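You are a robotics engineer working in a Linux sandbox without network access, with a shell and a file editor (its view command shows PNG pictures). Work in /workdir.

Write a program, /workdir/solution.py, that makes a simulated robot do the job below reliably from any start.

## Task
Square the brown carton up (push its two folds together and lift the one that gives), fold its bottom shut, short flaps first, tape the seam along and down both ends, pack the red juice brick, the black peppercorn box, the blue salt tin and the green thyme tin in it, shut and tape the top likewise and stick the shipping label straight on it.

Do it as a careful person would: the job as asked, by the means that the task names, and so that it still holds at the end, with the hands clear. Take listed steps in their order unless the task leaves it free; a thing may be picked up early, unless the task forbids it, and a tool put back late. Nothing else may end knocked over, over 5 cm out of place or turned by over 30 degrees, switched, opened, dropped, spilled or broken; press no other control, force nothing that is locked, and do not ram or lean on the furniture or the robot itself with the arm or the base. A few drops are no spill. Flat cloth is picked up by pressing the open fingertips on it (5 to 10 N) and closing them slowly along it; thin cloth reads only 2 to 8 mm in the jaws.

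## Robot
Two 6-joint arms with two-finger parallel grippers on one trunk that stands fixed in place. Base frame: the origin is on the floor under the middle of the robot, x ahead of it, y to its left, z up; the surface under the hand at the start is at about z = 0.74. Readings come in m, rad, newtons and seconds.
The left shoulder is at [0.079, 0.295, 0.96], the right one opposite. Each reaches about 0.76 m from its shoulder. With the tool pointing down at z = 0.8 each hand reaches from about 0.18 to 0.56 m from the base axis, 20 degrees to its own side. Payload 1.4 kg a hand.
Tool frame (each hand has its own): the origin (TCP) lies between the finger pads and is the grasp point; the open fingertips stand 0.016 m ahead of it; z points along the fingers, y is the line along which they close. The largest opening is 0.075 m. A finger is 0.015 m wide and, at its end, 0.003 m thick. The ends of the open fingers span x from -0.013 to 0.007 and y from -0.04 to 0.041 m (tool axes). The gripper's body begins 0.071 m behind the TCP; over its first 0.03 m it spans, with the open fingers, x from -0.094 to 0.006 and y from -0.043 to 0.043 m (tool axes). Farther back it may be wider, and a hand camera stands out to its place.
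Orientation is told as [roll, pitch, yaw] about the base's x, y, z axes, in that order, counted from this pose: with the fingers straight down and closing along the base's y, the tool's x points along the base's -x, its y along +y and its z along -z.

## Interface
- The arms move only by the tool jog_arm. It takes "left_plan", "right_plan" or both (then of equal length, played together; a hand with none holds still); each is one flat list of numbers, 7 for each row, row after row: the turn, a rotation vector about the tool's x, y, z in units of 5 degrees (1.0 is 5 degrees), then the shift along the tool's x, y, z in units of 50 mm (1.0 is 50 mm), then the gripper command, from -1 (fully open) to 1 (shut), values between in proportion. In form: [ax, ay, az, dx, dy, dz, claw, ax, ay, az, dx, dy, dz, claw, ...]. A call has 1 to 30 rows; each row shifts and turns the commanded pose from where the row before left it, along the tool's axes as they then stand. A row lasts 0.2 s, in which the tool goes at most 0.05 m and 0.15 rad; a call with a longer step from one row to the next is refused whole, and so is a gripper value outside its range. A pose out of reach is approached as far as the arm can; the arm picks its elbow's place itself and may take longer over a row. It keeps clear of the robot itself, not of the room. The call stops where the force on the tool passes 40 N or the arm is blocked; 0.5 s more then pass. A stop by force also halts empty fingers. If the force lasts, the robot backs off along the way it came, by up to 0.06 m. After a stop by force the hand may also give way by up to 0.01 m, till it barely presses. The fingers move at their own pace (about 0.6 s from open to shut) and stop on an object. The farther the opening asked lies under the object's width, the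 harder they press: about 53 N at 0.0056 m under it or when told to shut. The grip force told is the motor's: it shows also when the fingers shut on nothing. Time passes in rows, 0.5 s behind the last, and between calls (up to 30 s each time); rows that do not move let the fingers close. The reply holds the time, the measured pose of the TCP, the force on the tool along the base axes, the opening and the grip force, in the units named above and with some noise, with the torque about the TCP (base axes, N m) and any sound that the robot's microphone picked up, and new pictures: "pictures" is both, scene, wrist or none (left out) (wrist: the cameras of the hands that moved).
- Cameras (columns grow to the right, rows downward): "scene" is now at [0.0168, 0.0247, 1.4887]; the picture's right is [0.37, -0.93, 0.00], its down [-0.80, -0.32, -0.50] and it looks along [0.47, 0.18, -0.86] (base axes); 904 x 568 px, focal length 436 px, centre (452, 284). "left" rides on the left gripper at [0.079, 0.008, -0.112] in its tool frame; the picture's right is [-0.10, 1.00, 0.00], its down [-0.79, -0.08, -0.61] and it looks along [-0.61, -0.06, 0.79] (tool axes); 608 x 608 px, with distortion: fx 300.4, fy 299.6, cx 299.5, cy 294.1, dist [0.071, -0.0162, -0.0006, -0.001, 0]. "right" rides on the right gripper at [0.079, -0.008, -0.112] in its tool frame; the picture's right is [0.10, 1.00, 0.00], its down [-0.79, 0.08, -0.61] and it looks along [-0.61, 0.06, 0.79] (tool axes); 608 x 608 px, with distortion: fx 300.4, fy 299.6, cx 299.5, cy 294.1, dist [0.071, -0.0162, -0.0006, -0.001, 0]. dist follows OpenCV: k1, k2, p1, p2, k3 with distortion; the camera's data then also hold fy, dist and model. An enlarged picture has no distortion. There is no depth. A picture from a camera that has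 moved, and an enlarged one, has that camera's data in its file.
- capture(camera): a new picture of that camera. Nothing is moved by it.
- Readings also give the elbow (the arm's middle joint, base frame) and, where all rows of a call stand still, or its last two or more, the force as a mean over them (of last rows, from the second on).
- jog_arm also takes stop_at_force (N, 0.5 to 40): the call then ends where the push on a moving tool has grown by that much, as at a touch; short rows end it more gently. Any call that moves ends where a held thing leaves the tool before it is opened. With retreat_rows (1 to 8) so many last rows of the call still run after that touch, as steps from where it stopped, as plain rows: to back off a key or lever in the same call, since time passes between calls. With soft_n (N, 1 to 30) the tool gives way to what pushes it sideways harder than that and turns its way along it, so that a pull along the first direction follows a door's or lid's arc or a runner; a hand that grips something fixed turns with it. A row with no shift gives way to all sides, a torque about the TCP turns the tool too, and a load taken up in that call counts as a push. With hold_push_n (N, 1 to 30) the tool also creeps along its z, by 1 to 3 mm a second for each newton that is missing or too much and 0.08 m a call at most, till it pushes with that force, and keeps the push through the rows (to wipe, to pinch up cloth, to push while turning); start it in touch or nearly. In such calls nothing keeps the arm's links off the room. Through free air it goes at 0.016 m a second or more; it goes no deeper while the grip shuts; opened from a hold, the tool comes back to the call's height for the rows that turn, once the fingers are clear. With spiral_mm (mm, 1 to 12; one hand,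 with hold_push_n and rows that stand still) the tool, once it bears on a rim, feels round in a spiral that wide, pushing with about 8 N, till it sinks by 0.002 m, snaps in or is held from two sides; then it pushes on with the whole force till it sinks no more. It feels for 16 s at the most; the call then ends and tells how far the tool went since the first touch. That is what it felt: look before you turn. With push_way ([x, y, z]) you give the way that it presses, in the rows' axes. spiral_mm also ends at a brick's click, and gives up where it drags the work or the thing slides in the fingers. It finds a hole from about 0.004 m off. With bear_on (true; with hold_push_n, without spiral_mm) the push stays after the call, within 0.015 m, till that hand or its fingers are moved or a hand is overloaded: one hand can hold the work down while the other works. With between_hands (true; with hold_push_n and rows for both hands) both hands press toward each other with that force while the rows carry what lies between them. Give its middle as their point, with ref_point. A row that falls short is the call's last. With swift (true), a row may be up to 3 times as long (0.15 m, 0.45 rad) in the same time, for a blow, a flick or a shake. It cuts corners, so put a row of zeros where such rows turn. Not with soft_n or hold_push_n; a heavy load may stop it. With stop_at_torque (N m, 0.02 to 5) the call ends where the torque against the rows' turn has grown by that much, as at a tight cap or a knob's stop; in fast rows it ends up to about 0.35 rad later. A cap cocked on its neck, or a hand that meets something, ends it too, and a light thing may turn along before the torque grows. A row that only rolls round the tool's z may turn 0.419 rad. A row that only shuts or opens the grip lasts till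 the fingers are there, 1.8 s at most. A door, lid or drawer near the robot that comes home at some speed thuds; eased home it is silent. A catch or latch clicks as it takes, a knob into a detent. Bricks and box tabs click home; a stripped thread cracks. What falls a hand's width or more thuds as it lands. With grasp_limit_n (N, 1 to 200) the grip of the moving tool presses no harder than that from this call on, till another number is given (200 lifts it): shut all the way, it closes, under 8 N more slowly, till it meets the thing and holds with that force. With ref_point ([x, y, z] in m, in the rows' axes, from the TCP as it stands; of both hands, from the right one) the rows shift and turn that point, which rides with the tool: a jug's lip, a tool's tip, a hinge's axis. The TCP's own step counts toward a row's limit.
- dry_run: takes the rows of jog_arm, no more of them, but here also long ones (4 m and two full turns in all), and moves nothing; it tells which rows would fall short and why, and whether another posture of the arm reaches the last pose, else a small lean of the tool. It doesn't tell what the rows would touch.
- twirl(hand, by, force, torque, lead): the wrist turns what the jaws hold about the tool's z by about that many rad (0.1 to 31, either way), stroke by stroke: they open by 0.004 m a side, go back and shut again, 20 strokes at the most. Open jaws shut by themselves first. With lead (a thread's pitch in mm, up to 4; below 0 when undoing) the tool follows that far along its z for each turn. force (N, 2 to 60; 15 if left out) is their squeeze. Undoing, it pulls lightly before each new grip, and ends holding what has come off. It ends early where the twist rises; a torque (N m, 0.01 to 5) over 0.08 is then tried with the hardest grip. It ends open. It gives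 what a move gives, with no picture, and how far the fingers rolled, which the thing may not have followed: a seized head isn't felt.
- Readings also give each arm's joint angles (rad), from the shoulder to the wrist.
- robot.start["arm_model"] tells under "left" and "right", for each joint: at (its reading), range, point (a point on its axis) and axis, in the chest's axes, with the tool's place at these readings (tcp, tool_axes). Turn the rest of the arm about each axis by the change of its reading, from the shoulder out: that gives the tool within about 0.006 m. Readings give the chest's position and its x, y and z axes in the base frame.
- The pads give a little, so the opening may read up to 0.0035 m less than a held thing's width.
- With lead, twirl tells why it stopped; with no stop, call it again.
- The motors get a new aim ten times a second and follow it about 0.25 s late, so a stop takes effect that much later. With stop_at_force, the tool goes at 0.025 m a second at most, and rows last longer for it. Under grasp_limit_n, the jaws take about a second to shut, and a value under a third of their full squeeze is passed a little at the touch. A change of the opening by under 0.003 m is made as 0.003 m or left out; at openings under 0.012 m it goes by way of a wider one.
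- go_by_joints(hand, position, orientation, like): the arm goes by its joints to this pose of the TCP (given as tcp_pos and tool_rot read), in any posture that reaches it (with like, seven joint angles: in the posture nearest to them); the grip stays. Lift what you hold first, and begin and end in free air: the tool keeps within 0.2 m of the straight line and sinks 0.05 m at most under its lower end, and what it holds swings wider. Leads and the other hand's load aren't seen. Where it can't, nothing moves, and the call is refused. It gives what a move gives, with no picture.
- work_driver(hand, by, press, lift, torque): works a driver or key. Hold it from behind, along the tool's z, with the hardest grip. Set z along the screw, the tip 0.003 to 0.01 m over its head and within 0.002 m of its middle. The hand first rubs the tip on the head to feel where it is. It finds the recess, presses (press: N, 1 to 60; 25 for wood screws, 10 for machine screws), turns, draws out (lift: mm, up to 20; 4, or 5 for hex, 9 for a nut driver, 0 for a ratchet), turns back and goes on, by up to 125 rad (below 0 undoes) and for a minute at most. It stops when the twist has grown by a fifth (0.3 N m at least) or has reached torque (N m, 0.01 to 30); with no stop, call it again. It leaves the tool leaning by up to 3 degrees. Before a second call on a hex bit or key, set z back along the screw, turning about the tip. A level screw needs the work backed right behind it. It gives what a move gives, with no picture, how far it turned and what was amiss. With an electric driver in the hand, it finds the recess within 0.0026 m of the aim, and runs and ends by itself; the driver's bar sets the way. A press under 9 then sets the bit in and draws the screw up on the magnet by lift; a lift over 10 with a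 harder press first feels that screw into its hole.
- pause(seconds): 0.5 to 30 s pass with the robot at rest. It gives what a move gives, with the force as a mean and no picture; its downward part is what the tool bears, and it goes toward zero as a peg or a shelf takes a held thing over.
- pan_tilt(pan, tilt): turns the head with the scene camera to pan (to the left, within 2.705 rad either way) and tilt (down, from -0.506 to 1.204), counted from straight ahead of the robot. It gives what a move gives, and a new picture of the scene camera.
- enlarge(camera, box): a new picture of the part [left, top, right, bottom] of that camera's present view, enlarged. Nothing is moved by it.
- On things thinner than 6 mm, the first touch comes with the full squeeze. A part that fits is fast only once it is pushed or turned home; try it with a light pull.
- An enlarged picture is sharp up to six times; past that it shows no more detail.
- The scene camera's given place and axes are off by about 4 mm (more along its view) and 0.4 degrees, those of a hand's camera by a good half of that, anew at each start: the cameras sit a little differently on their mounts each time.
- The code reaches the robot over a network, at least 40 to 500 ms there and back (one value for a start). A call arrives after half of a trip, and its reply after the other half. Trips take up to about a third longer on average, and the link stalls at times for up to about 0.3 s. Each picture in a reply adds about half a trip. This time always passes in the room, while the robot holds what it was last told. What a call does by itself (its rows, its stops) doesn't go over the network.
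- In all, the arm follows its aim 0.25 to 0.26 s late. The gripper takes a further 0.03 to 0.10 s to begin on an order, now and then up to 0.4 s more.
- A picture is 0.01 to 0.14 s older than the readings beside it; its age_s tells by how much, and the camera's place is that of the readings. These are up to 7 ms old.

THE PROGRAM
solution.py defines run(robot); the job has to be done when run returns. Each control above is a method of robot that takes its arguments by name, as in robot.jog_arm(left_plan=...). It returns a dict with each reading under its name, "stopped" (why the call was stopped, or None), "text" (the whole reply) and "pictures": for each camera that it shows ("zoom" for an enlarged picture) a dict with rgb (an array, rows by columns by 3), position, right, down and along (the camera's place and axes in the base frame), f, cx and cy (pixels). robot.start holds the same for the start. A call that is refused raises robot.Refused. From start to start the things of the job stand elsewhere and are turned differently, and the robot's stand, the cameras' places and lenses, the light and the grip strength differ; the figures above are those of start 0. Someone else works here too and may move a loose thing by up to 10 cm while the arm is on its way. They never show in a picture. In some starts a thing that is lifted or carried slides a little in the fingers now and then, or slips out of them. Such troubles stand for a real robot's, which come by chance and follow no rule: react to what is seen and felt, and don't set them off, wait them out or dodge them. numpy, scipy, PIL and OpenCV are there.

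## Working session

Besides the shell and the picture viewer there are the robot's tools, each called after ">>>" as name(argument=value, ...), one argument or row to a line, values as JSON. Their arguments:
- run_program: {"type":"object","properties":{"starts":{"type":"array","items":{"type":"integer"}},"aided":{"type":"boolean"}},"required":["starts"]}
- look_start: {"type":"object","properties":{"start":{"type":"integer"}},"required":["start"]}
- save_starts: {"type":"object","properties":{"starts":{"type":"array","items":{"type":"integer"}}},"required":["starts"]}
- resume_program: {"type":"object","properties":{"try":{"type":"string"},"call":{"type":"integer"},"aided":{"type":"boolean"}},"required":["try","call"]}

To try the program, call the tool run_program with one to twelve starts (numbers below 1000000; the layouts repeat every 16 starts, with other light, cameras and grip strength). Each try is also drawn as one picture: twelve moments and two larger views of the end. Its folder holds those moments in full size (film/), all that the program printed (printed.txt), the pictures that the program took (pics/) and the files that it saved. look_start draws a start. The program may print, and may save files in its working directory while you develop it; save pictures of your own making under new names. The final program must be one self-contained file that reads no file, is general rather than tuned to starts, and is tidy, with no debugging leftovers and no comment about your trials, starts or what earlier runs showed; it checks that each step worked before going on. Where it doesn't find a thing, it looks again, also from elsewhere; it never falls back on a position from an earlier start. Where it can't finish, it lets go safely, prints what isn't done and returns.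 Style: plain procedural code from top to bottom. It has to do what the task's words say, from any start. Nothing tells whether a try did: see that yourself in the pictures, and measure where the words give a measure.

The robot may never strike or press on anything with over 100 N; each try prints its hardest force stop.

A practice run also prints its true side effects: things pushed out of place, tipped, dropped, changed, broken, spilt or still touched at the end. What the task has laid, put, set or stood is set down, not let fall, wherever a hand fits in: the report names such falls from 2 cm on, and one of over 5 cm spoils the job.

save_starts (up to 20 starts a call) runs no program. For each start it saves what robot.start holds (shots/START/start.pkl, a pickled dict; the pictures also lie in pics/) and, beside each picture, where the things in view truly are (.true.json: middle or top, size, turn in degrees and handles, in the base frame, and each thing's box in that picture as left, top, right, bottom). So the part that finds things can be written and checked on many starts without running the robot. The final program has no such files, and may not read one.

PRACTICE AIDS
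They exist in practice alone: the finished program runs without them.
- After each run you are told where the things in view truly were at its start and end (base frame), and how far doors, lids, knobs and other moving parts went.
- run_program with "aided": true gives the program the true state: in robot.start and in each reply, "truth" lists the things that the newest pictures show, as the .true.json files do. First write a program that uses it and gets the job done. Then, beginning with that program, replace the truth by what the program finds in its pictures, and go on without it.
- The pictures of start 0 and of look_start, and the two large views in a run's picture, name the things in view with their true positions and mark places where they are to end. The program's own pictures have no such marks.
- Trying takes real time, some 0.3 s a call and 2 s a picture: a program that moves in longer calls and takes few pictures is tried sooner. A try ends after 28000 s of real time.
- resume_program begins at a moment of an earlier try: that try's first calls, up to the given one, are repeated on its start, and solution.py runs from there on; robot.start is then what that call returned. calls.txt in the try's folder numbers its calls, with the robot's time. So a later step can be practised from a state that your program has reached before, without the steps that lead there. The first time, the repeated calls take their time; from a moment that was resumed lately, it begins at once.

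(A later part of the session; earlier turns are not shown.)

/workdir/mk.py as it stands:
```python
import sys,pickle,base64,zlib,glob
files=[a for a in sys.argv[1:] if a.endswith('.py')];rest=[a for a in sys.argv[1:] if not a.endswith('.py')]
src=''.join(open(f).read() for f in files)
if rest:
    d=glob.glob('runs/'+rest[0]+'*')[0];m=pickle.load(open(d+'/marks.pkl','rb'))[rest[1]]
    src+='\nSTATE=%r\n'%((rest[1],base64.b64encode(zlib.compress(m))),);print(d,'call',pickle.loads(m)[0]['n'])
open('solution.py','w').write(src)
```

View /tmp/m.jpg

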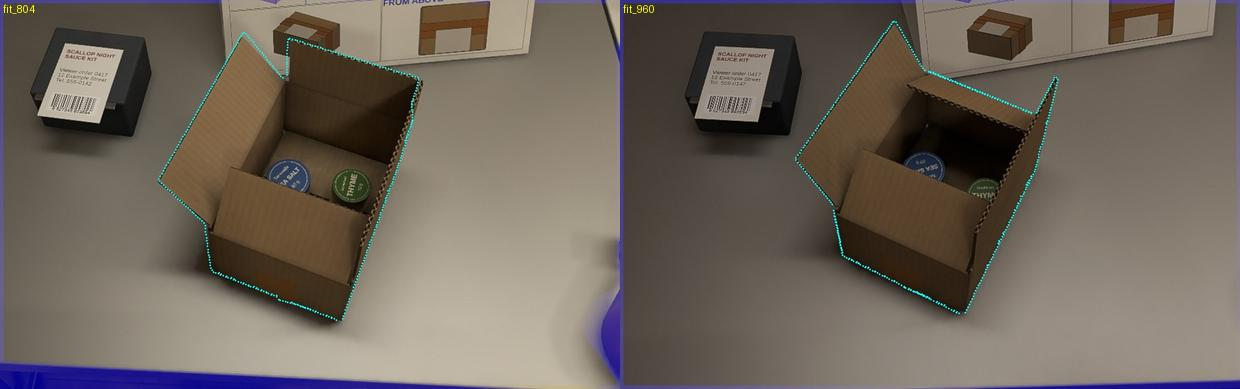

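```bash
cd /workdir && wc -l src/* && cat b.sh && ls runs | tail -8
```

```text
   303 src/a_arm.py
   134 src/b_see.py
   173 src/c_find.py
   234 src/d_square.py
    67 src/e_gun.py
   188 src/f_fold.py
    89 src/g_tape.py
   104 src/h_pack.py
    50 src/i_label.py
    37 src/j_run.py
    49 src/z_dev.py
  1428 total
# b.sh [last step] [run mark]
L=${1:-99}; [ $# -gt 0 ] && shift; python mk.py src/*.py "$@"; sed -i "s/^LAST = 99/LAST = $L/" solution.py; python -m pyflakes solution.py 2>/dev/null; python -c "import solution"
097_start20
097_start21
097_start30
098_start16
098_start17
098_start20
098_start21
098_start30
```

```bash
cd /workdir && cat src/a_arm.py
```

```text
import itertools
import re
import cv2
import numpy as np
from scipy.spatial.transform import Rotation
HANDS = ('left', 'right')
OTHER = {'left': 'right', 'right': 'left'}
TABLE = 0.74
D = np.pi / 180
S = {}
class Failed(Exception): pass
def V(*a): return np.array(a, float)
X, Y, Z = np.eye(3)
DOWN = np.diag([-1., 1., -1.])
def norm(v): return np.linalg.norm(v, axis=-1)
def unit(v): return np.asarray(v, float) / norm(v)[..., None]
def expm(w): return cv2.Rodrigues(np.asarray(w, float))[0]
def logm(R): return Rotation.from_matrix(R).as_rotvec()
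def rx(a): return expm(X * a)
def ry(a): return expm(Y * a)
def rz(a): return expm(Z * a)
def wrap(a): return (a + np.pi) % (2 * np.pi) - np.pi
def heading(v): return np.arctan2(v[1], v[0])
def level(a): return V(np.cos(a), np.sin(a), 0)
def axes(z, x):
    z = unit(z); x = unit(np.asarray(x, float) - np.dot(x, z) * z)
    return np.column_stack([x, np.cross(z, x), z])
def frame(R, p):
    T = np.eye(4); T[:3, :3] = R; T[:3, 3] = p
    return T
def inv(T): return frame(T[:3, :3].T, -T[:3, :3].T @ T[:3, 3])
def at(T, *p): return np.asarray(p[0] if len(p) == 1 else p, float) @ T[:3, :3].T + T[:3, 3]
def shifted(T, d): return frame(T[:3, :3], T[:3, 3] + d)
def between(a, b, t): return frame(a[:3, :3] @ expm(logm(a[:3, :3].T @ b[:3, :3]) * t), a[:3, 3] + (b[:3, 3] - a[:3, 3]) * t)
# ---- the arms; a pose is the frame of the fingertips
BASE = {'left': V(0.06, 0.3, 0.96), 'right': V(0.06, -0.3, 0.96)}
UPPER, FORE, FORE_BEND, LINK = 0.264, np.hypot(0.245, 0.06), np.arctan2(0.06, 0.245), 0.074
TCP = V(0, 0, -0.016)
WRIST = V(-0.044, 0, -0.1823)
LOW = V(-2.58, -1.535, 0.035, -1.535, -1.535, -2.059)
HIGH = V(2.58, 2.059, 3.054, 1.535, 1.535, 2.059)
STIFF = V(80, 80, 80, 10, 10, 10)
SAG = 0.12
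S['fix'] = {h: np.zeros(24) for h in HANDS}
def dot(a, b): return np.sum(a * b, -1)
def ideal_joints(hand, T):
    T = np.asarray(T); x, z = T[..., :3, 0], T[..., :3, 2]
    w = T[..., :3, 3] + T[..., :3, :3] @ WRIST - BASE[hand]
    turn = np.arctan2(w[..., 1], w[..., 0])
    out = np.stack([np.cos(turn), np.sin(turn), 0 * turn], -1)
    swing = np.arcsin(np.clip(dot(z, np.cross(Z, out)), -1, 1))
    dip = np.arctan2(-z[..., 2], dot(z, out))
    r, h = dot(w, out) - 0.02 - LINK * np.cos(dip), w[..., 2] + LINK * np.sin(dip)
    d = np.hypot(r, h)
    bend = np.arccos(np.clip((d * d - UPPER ** 2 - FORE ** 2) / (2 * UPPER * FORE), -1, 1))
    shoulder = np.arctan2(r, h) - np.arctan2(FORE * np.sin(bend), UPPER + FORE * np.cos(bend))
    x0 = -np.sin(dip)[..., None] * out - np.cos(dip)[..., None] * Z
    q = np.stack([turn, shoulder, bend + FORE_BEND, wrap(dip + np.pi / 2 - shoulder - bend - FORE_BEND), swing, np.arctan2(dot(np.cross(x0, x), z), dot(x0, x))], -1)
    return q, d
def ideal_links(hand, q):
    q = np.asarray(q, float)[..., None]; c, s = np.cos, np.sin
    out = c(q[..., 0, :]) * X + s(q[..., 0, :]) * Y
    lean = lambda a: s(a) * out + c(a) * Z
    a = q[..., 1, :] + q[..., 2, :]; b = a + q[..., 3, :]
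    shoulder = BASE[hand] + 0.02 * out
    elbow = shoulder + UPPER * lean(q[..., 1, :])
    f = elbow + FORE * lean(a - FORE_BEND); w = f + LINK * lean(b)
    z = lean(b) * c(q[..., 4, :]) + np.cross(Z, out) * s(q[..., 4, :]); x0 = lean(b + np.pi / 2)
    x = x0 * c(q[..., 5, :]) + np.cross(z, x0) * s(q[..., 5, :])
    T = np.zeros(q.shape[:-2] + (4, 4)); T[..., 3, 3] = 1
    T[..., :3, :3] = np.stack([x, np.cross(z, x), z], -1); T[..., :3, 3] = w - T[..., :3, :3] @ WRIST
    balls = [shoulder + (elbow - shoulder) * t for t in (0.5, 0.75, 1)] + [f - t * lean(a) for t in (0.22, 0.16, 0.11, 0.055, 0)] + [w - 0.062 * x0, (w + f) / 2 - 0.03 * x0]
    return T, np.stack(balls, -2)
ARM_RADII = V(0.05, 0.05, 0.05, 0.048, 0.042, 0.038, 0.036, 0.04, 0.042, 0.03)
def nudge(x): return frame(expm(x[:3]), x[3:])
def slack(q, fix):
    """How far the joints truly stand from their readings: a fixed part and the sag under the arm's weight."""
    a = q[..., 1] + q[..., 2]; b = a + q[..., 3]
    wrist = 1.1 * np.sin(b); elbow = wrist + 4.4 * np.sin(a - FORE_BEND)
    load = np.stack([0 * a, elbow + 7.8 * np.sin(q[..., 1]), elbow, wrist, 0.43 * np.cos(b) * np.sin(q[..., 4]), 0 * a], -1)
    return fix[:6] + (SAG + fix[6:12]) * load / STIFF
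def seat(hand, fix): return shifted(nudge(fix[12:18]), BASE[hand] - expm(fix[12:15]) @ BASE[hand])
def links(hand, q, fix=None):
    """True poses for joint readings, and the middles of the balls that cover the arm."""
    fix = S['fix'][hand] if fix is None else fix; q = np.asarray(q, float)
    T, arm = ideal_links(hand, q + slack(q, fix)); B = seat(hand, fix)
    return B @ T, at(B, arm)
def fk(hand, q): return links(hand, q)[0]
def ik(hand, T):
    """Joint readings for true poses, and how far (rad) they keep from the arm's limits."""
    q, d = ideal_joints(hand, inv(seat(hand, S['fix'][hand])) @ np.asarray(T)); q = q - slack(q - slack(q, S['fix'][hand]), S['fix'][hand])
    return q, np.minimum(np.minimum(q - LOW, HIGH - q).min(-1), (UPPER + FORE - d) * 10)
FINGER = np.array([(0.002, 0.001, -0.003, 0.003), (-0.008, 0.001, -0.003, 0.003), (0.001, 0.002, -0.016, 0.004), (-0.014, 0.002, -0.016, 0.004), (0, 0.003, -0.031, 0.005), (-0.022, 0.003, -0.031, 0.005),
                   (-0.002, 0.007, -0.051, 0.008), (-0.02, 0.007, -0.051, 0.008), (-0.038, 0.007, -0.051, 0.008), (-0.058, 0.009, -0.066, 0.01), (-0.006, 0.014, -0.076, 0.014), (-0.04, 0.014, -0.076, 0.014), (-0.078, 0.012, -0.079, 0.013)])
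PALM = np.array([(-0.044, 0, -0.182, 0.033), (-0.044, 0, -0.146, 0.031), (0.085, 0, -0.138, 0.02), (0.055, 0, -0.143, 0.013), (0.033, 0, -0.145, 0.012), (0.01, 0, -0.147, 0.012)]
                + [(x, y, -0.103, 0.017) for x in (-0.078, -0.044, -0.01) for y in (-0.028, 0, 0.028)])
def hand_balls(width, held=None):
    one = FINGER + V(0, width / 2, 0, 0)
    return np.vstack([np.stack([one, one * V(1, -1, 1, 1)], 1).reshape(-1, 4), PALM] + ([] if held is None else [held]))
def balls(hand, q, width=None):
    T, arm = links(hand, q)
    b = hand_balls(S['width'][hand] if width is None else width, S['held'][hand])
    return np.concatenate([b[:, :3] @ np.swapaxes(T[..., :3, :3], -1, -2) + T[..., None, :3, 3], arm], -2), np.r_[b[:, 3], ARM_RADII]
def carry(hand, T, b): S['held'][hand] = None if b is None else np.column_stack([at(T, b[:, :3]), b[:, 3]])
def box(T, *size): return T, V(*size) / 2
def box_gap(b, P):
    d = np.abs((P - b[0][..., None, :3, 3]) @ b[0][..., :3, :3]) - b[1]
    return norm(np.maximum(d, 0)) + np.minimum(d.max(-1), 0)
BODY = box(frame(np.eye(3), (0, 0, 0.8)), 0.318, 0.86, 0.19)
def gap(hand, q, width=None, touch=(), skip=(), tips=16, other=None, carton=None):
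    """The least room (m) round the arm. The fingertips may touch the things in touch; those in skip don't count."""
    P, r = balls(hand, q, width); least = np.full(P.shape[:-2], 1.0)
    for name, boxes in {**S['things'], **({'carton': carton} if carton else {})}.items():
        if name in skip: continue
        k = tips if name in touch else 0
        for b in boxes: least = np.minimum(least, (box_gap(b, P[..., k:, :]) - r[k:]).min(-1))
    if 'arm' not in skip:
        O, o = balls(OTHER[hand], np.reshape([joints(OTHER[hand]), S['aim'][OTHER[hand]]] if other is None else other, (-1, 6))); O, o = O.reshape(-1, 3), np.tile(o, len(O))
        d2 = dot(P, P)[..., None] + dot(O, O) - 2 * P @ O.T
        least = np.minimum(least, (np.sqrt(np.maximum(d2, 0)) - r[:, None] - o).min((-1, -2)) - 0.005)
    n = len(r) - len(ARM_RADII)
    own = norm(P[..., :n, None, :] - P[..., None, n:n + 3, :]) - r[:n, None] - 0.05; shoulders = norm(P[..., :n, None, :] - np.array(list(BASE.values()))) - r[:n, None] - 0.068
    return np.min([least, own.min((-1, -2)), shoulders.min((-1, -2)), (box_gap(BODY, P) - r).min(-1)], 0)
def jacobian(hand, q, point=V(0, 0, 0)):
    T = fk(hand, q + 1e-4 * np.vstack([np.zeros(6), np.eye(6)]))
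    p = T[:, :3, 3] + T[:, :3, :3] @ point
    return np.hstack([p[1:] - p[0], logm(T[1:, :3, :3] @ T[0, :3, :3].T)]).T / 1e-4
def give(hand, q, force, point=V(0, 0, 0)):
    """How far the soft joints yield while the hand pushes with this force, short of where the robot deems the arm blocked."""
    J = jacobian(hand, q, point)[:3]; yielded = J.T @ force / STIFF
    return yielded * min(1, 0.1 / (norm(J @ yielded) + 1e-9))
def droop(hand, Q):
    """How far the joints yield under what the hand holds."""
    return np.array([give(hand, q, *S['load'][hand]) if S['load'][hand] else 0 * q for q in Q])
def felt(hand, point=V(0, 0, 0)):
    q = joints(hand)
    return np.linalg.lstsq(jacobian(hand, q, point)[:3].T / STIFF[:, None], S['aim'][hand] - q, rcond=None)[0]
# ---- calls
def reading(hand):
    r = S['last']; R = Rotation.from_euler('xyz', r[hand + '_tool_rot']).as_matrix() @ DOWN
    return frame(R, r[hand + '_tcp_pos'] - R @ TCP)
def pose(hand): return fk(hand, joints(hand))
def tip(hand): return pose(hand)[:3, 3]
def joints(hand): return ideal_joints(hand, reading(hand))[0]
def opening(hand): return S['last'][hand + '_opening']
def begin(robot):
    S.update(robot=robot, last=robot.start, n=0, heard='', adrift=set(), held={h: None for h in HANDS}, load={h: None for h in HANDS}, taken={h: None for h in HANDS}, rng=np.random.default_rng(0), head=np.zeros(6), at={}, kind={})
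    S['mount'] = {h: inv(reading(h)) @ camera_frame(robot.start['pictures'][h]) for h in HANDS if h in robot.start['pictures']}; S['size'] = 904, 568
    S['aim'], S['sent'] = [{h: joints(h) for h in HANDS} for _ in range(2)]
    S['width'] = {h: min(opening(h), 0.075) for h in HANDS}
    S['things'] = {'table': [box(frame(np.eye(3), (0.5, 0, TABLE - 0.1)), 3, 3, 0.2)], 'plate': [box(frame(np.eye(3), (0, 0, 0.87)), 0.314, 0.82, 0.05)],
                   'mast': [box(frame(np.eye(3), (-0.04, 0, 1.25)), 0.08, 0.08, 0.7)]}
def call(name, **kw):
    S['n'] += 1  # dev
    try: r = getattr(S['robot'], name)(**kw)
    except S['robot'].Refused as error: raise Failed('the robot refuses: %s' % error)
    if 'left_tcp_pos' in r: S['last'] = r
    S['heard'] += ' '.join(re.findall('heard:(.*)', r['text']))
    truth()  # dev
    return r
def note(hand, sent): S['sent'][hand] = sent; S['aim'][hand] = sent - droop(hand, [sent - droop(hand, [sent])[0]])[0]
def play(ways, speed=0.24, widths=None, rest=0, **kw):
    """Send the arms' aims through lists of joint angles of equal length."""
    S['width'].update(widths or {})
    ways = {h: np.vstack([S['sent'][h], np.clip(w + droop(h, w), LOW + V(0, 0, 0.4, 0, 0, 0) + 0.02, HIGH - 0.02)]) for h, w in ways.items()}
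    n = len(next(iter(ways.values()))); fine = np.linspace(0, n - 1, 8 * n - 7)
    along = lambda w, t: np.stack([np.interp(t, np.arange(n), c) for c in w.T], -1)
    cost = np.full(len(fine) - 1, 1e-6)
    for h, w in ways.items():
        Q = along(w, fine); T = fk(h, Q)
        turn = norm(logm(np.swapaxes(T[:-1, :3, :3], 1, 2) @ T[1:, :3, :3]))
        cost = np.max([cost, norm(np.diff(T[:, :3, 3] + T[:, :3, :3] @ TCP, axis=0)) / 0.2 / speed, turn / min(0.14, speed * 1.2), np.abs(np.diff(Q, axis=0)).max(1) / 0.2], 0)
    total = np.r_[0, np.cumsum(cost)]
    times = np.r_[np.interp(np.linspace(0, total[-1], int(np.ceil(total[-1] * 1.03)) + 1), total, fine), [n - 1] * rest]
    ways = {h: along(w, times) for h, w in ways.items()}
    for i in range(0, len(times) - 1, 30):
        plans = {}
        for h, w in ways.items():
            T = ideal_links(h, w[i:i + 31])[0] @ frame(np.eye(3), TCP); step = np.linalg.inv(T[:-1]) @ T[1:]
            claw = np.full(len(step), np.clip(1 - S['width'][h] / 0.0375, -1, 1))
            plans[h + '_plan'] = np.column_stack([logm(step[:, :3, :3]) / (5 * D), step[:, :3, 3] / 0.05, claw]).ravel().tolist()
        r = call('jog_arm', **plans, **kw)
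        for h, w in ways.items(): note(h, w[i:i + 31][-1])
        extra = [l for l in r['text'].split('\n') if not l.startswith(('t:', 'left_', 'right_', 'chest', 'head', 'stops so far', 'left joints', 'right joints'))]  # dev
        P('#%d t=%.1f' % (S['n'], r['t']), ' | '.join('%s p=%s F=%s o=%.4f' % (h[0], tip(h), np.round(felt(h), 1), opening(h)) for h in ways), *extra)  # dev
        if r['stopped'] or 'out of reach' in r['text']:
            P('!!', r['stopped'], *[(np.round(w[i], 2), np.round(w[min(i + int(re.search(r'row (\d+)', r['stopped'] or r['text'])[1]), len(w) - 1)], 2), np.round(joints(h), 2), r[h + '_joint angles']) for h, w in ways.items() if r['stopped']])  # dev
            bearing = {h: [S['aim'][h]] for h in HANDS if h not in ways and norm(felt(h)) > 3}
            row = min(i + int(re.search(r'row (\d+)', r['stopped'] or r['text'])[1]), len(times) - 1)
            for h in HANDS if r['stopped'] else ways: note(h, joints(h) if r['stopped'] else ways[h][row]); S['adrift'].add(h)
            P('   ft', *[S['last'][h + '_ft_force'] for h in HANDS])  # dev
            if 'left the tool' in r['text'] and all(S['held'][h] is None for h in ways):
                if bearing: play(bearing)
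                return play({h: w[row:] for h, w in ways.items()}, speed, **kw)
            short = re.search(r'short by ([\d.]+) m and ([\d.]+) rad', r['text'])
            if r['stopped'] or not short or float(short[1]) > 0.01 or float(short[2]) > 0.15: raise Failed(r['stopped'] or 'out of reach')
            return play({h: w[row + 1:] for h, w in ways.items()}, speed, **kw) if row + 1 < len(times) else r
    return r
def line(hand, poses, start=None, step=0.012):
    """Joint angles along straight lines through the poses."""
    way, a = [], fk(hand, S['aim'][hand]) if start is None else start
    for b in poses:
        n = int(max(norm(b[:3, 3] - a[:3, 3]) / step, norm(logm(a[:3, :3].T @ b[:3, :3])) / 0.08)) + 1
        way += [between(a, b, (k + 1) / n) for k in range(n)]; a = b
    q, m = ik(hand, way)
    if m.min() < 0: P('UNREACHABLE', hand, q[m.argmin()], m.min())  # dev
    return q
def go(hand, *poses, speed=0.1, width=None, **kw):
    return play({hand: line(hand, poses)}, speed, None if width is None else {hand: width}, **kw)
def jaws(hand, width, **kw): return play({hand: [S['aim'][hand]]}, widths={hand: width}, **kw)
def bear(hand, T, force=0 * Z, point=0 * Z):
    """The aims with which the hand stands at these poses while it pushes with these forces."""
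    q = ik(hand, np.reshape(T, (-1, 4, 4)))[0]
    return [a + give(hand, a, f, point) for a, f in zip(q, np.broadcast_to(force, (len(q), 3)))]
def push(hand, T, force, speed=0.06, point=0 * Z, **kw): return play({hand: bear(hand, T, force, point)}, speed, **kw)
def servo(hand, T, times=2, speed=0.06, limit=15):
    """Go to a pose, making up for what the joints lag, with no more than this force."""
    goal = ik(hand, T)[0]; off = S['aim'][hand] - joints(hand)
    for i in range(times):
        if i: off = S['aim'][hand] - goal + 0.9 * (goal - joints(hand))
        force = norm(np.linalg.lstsq(jacobian(hand, goal)[:3].T / STIFF[:, None], off, rcond=None)[0])
        play({hand: [goal + off * min(1, limit / (force + 1e-9))]}, speed)
def route(hand, a, b, room=0.025, **kw):
    """A free way through joint space from a to b; near its ends it may be as tight as they are."""
    ends = gap(hand, np.array([a, b]), **kw); rng = S['rng']
    def free(u, v):
        Q = np.linspace(u, v, int(np.abs(u - v).max() / 0.04) + 2)
        need = np.minimum(room, np.minimum(ends[0] - 0.002 + 0.05 * norm(Q - a), ends[1] - 0.002 + 0.05 * norm(Q - b)))
        return (gap(hand, Q, **kw) >= need).all()
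    if free(a, b): return [b]
    trees = [[(a, None)], [(b, None)]]
    def trace(node): return [] if node is None else trace(node[1]) + [node[0]]
    for k in range(1200):
        one, two = trees[k % 2], trees[1 - k % 2]
        goal = np.clip(a + (b - a) * rng.random() + rng.normal(size=6) * rng.choice([0.2, 0.5, 1.0]) + V(0, -0.2, 0, 0, 0, 0), LOW + V(0.1, 0.8, 0.7, 0.1, 0.3, 0.1), HIGH - V(0.1, 0.1, 0.3, 0.1, 0.3, 0.1))
        near = min(one, key=lambda n: norm(n[0] - goal)); q = near[0] + (goal - near[0]) * min(1, 0.5 / norm(goal - near[0]))
        if not free(near[0], q): continue
        one.append((q, near)); meet = min(two, key=lambda n: norm(n[0] - q))
        if free(q, meet[0]):
            way = trace(one[-1]) + trace(meet)[::-1]; way = way[::-1] if k % 2 else way
            for _ in range(30):
                way = [p for u, v in zip(way, way[1:]) for p in ([u, (u + v) / 2] if len(way) < 6 else [u])] + [b]
                i, j = sorted(rng.choice(len(way), 2, replace=False))
                if j > i + 1 and free(way[i], way[j]): way = way[:i + 1] + way[j:]
            return way[1:]
    if room > 0.005: return route(hand, a, b, room / 2.5, **kw)
    P('TROUBLE route', np.round(a, 2), np.round(b, 2), ends, why(hand, fk(hand, np.array([a, b])), 0.02, **kw), [f.name for f in __import__('traceback').extract_stack()[-5:-2]])  # dev
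    raise Failed('no free way for the %s hand' % hand)
def travel(hand, goal, width=None, speed=0.24, **kw):
    q = ik(hand, goal)[0] if np.ndim(goal) == 2 else goal
    wide = max(S['width'][hand], width or 0) if width is None or norm(q - S['aim'][hand]) < 0.8 else width
    play({hand: route(hand, S['aim'][hand], q, width=wide, **kw)}, speed, None if width is None else {hand: width})
    if hand in S['adrift']: settle(hand, S['sent'][hand]); S['adrift'].remove(hand)
def settle(hand, q):
    """Tell the robot outright where the hand is to stand, as rows only say how it moves."""
    T = ideal_links(hand, q)[0]; turn = Rotation.from_matrix(T[:3, :3] @ DOWN).as_euler('xyz')
    call('go_by_joints', hand=hand, position=at(T, TCP).tolist(), orientation=turn.tolist(), like=list(S['last'][hand + '_joint angles'])); note(hand, q)
    P('sync', hand, np.round(felt(hand), 1), S['last']['t'], S['last']['text'][:150])  # dev
def ways(make, *ranges):
    """The lists of poses that make gives for all settings, and a small price for those that come later in their ranges."""
    index = list(itertools.product(*[range(len(r)) for r in ranges]))
    WHICH.append([[r[i] for r, i in zip(ranges, k)] for k in index])  # dev
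    return np.array([make(*[r[i] for r, i in zip(ranges, k)]) for k in index]), np.sum(index, 1) * 3e-4, WHICH[-1]
def pick(hand, T, options, enough=0.02, **kw):
    """The best of these ways, laid into the frame T, and its room and reach as a share of enough."""
    poses = T @ options[0]; q, m = ik(hand, poses)
    score = np.minimum(m.min(1) * 0.1, (1.5 - np.abs(np.diff(q, axis=1)).max((1, 2), initial=0)) * 0.1); ok = score > 0
    if ok.any(): score[ok] = np.minimum(score[ok], gap(hand, q[ok], **kw).min(1))
    score = np.minimum(score, enough) - ~ok; k = (score - options[1]).argmax()
    if not S.get('quiet'): P('  chose', hand, options[2][k], round(score[k], 4), why(hand, poses[k], enough, **kw))  # dev
    return poses[k], score[k] / enough
def aim_axes(lean, toward, camera):
    """Fingers tilted by lean from straight down toward a heading, with the camera on the side of another heading."""
    return expm(level(toward - np.pi / 2) * lean) @ rz(camera + np.pi) @ DOWN
def tool(lean, toward, camera, *p):
    """A pose with the fingers tilted from straight down toward a heading, and the camera so far round from that heading, in degrees."""
    return frame(aim_axes(lean * D, toward * D, (toward + camera) * D), p[0] if len(p) == 1 else p)
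def place(x, y, turn): return frame(rz(turn), V(x, y, TABLE))
CORNERS = np.array(list(itertools.product((-1, 1), repeat=3)), float)
GRID = np.array(list(itertools.product(np.linspace(-1, 1, 7), np.linspace(-1, 1, 5), [0])))
def clearance(boxes, own='carton'):
    """The least room between these boards and the other things."""
    P = np.vstack([at(T, GRID * half) for T, half in boxes])
    others = [b for name, group in S['things'].items() if name != own for b in group[name == 'table':]]
    O = np.vstack([at(T, CORNERS * half) for T, half in others])
    return min([box_gap(b, P).min() for b in others] + [box_gap(b, O).min() for b in boxes])
def inside(P):
    """How far these points keep from the table's edges."""
    return (TOP[1][:2] - np.abs(at(inv(S['at']['table']), P)[..., :2])).min()
def search(rate, choices, prices):
    """The choice with the best rating less its price; a rating is 1 at most."""
    best = -np.inf, None
    quiet = S.get('quiet'); S['quiet'] = True  # dev
    for k in np.argsort(prices):
        if 1 - prices[k] <= best[0]: break
        worst = 1
        for r in rate(choices[k]):
            worst = min(worst, r)
            if worst - prices[k] <= best[0]: break
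        else: best = worst - prices[k], choices[k], worst
    S['quiet'] = quiet  # dev
    if not quiet: P('  search', np.round(best[2], 2), 'price %.2f' % (best[2] - best[0]))  # dev
    return best[1:]
```

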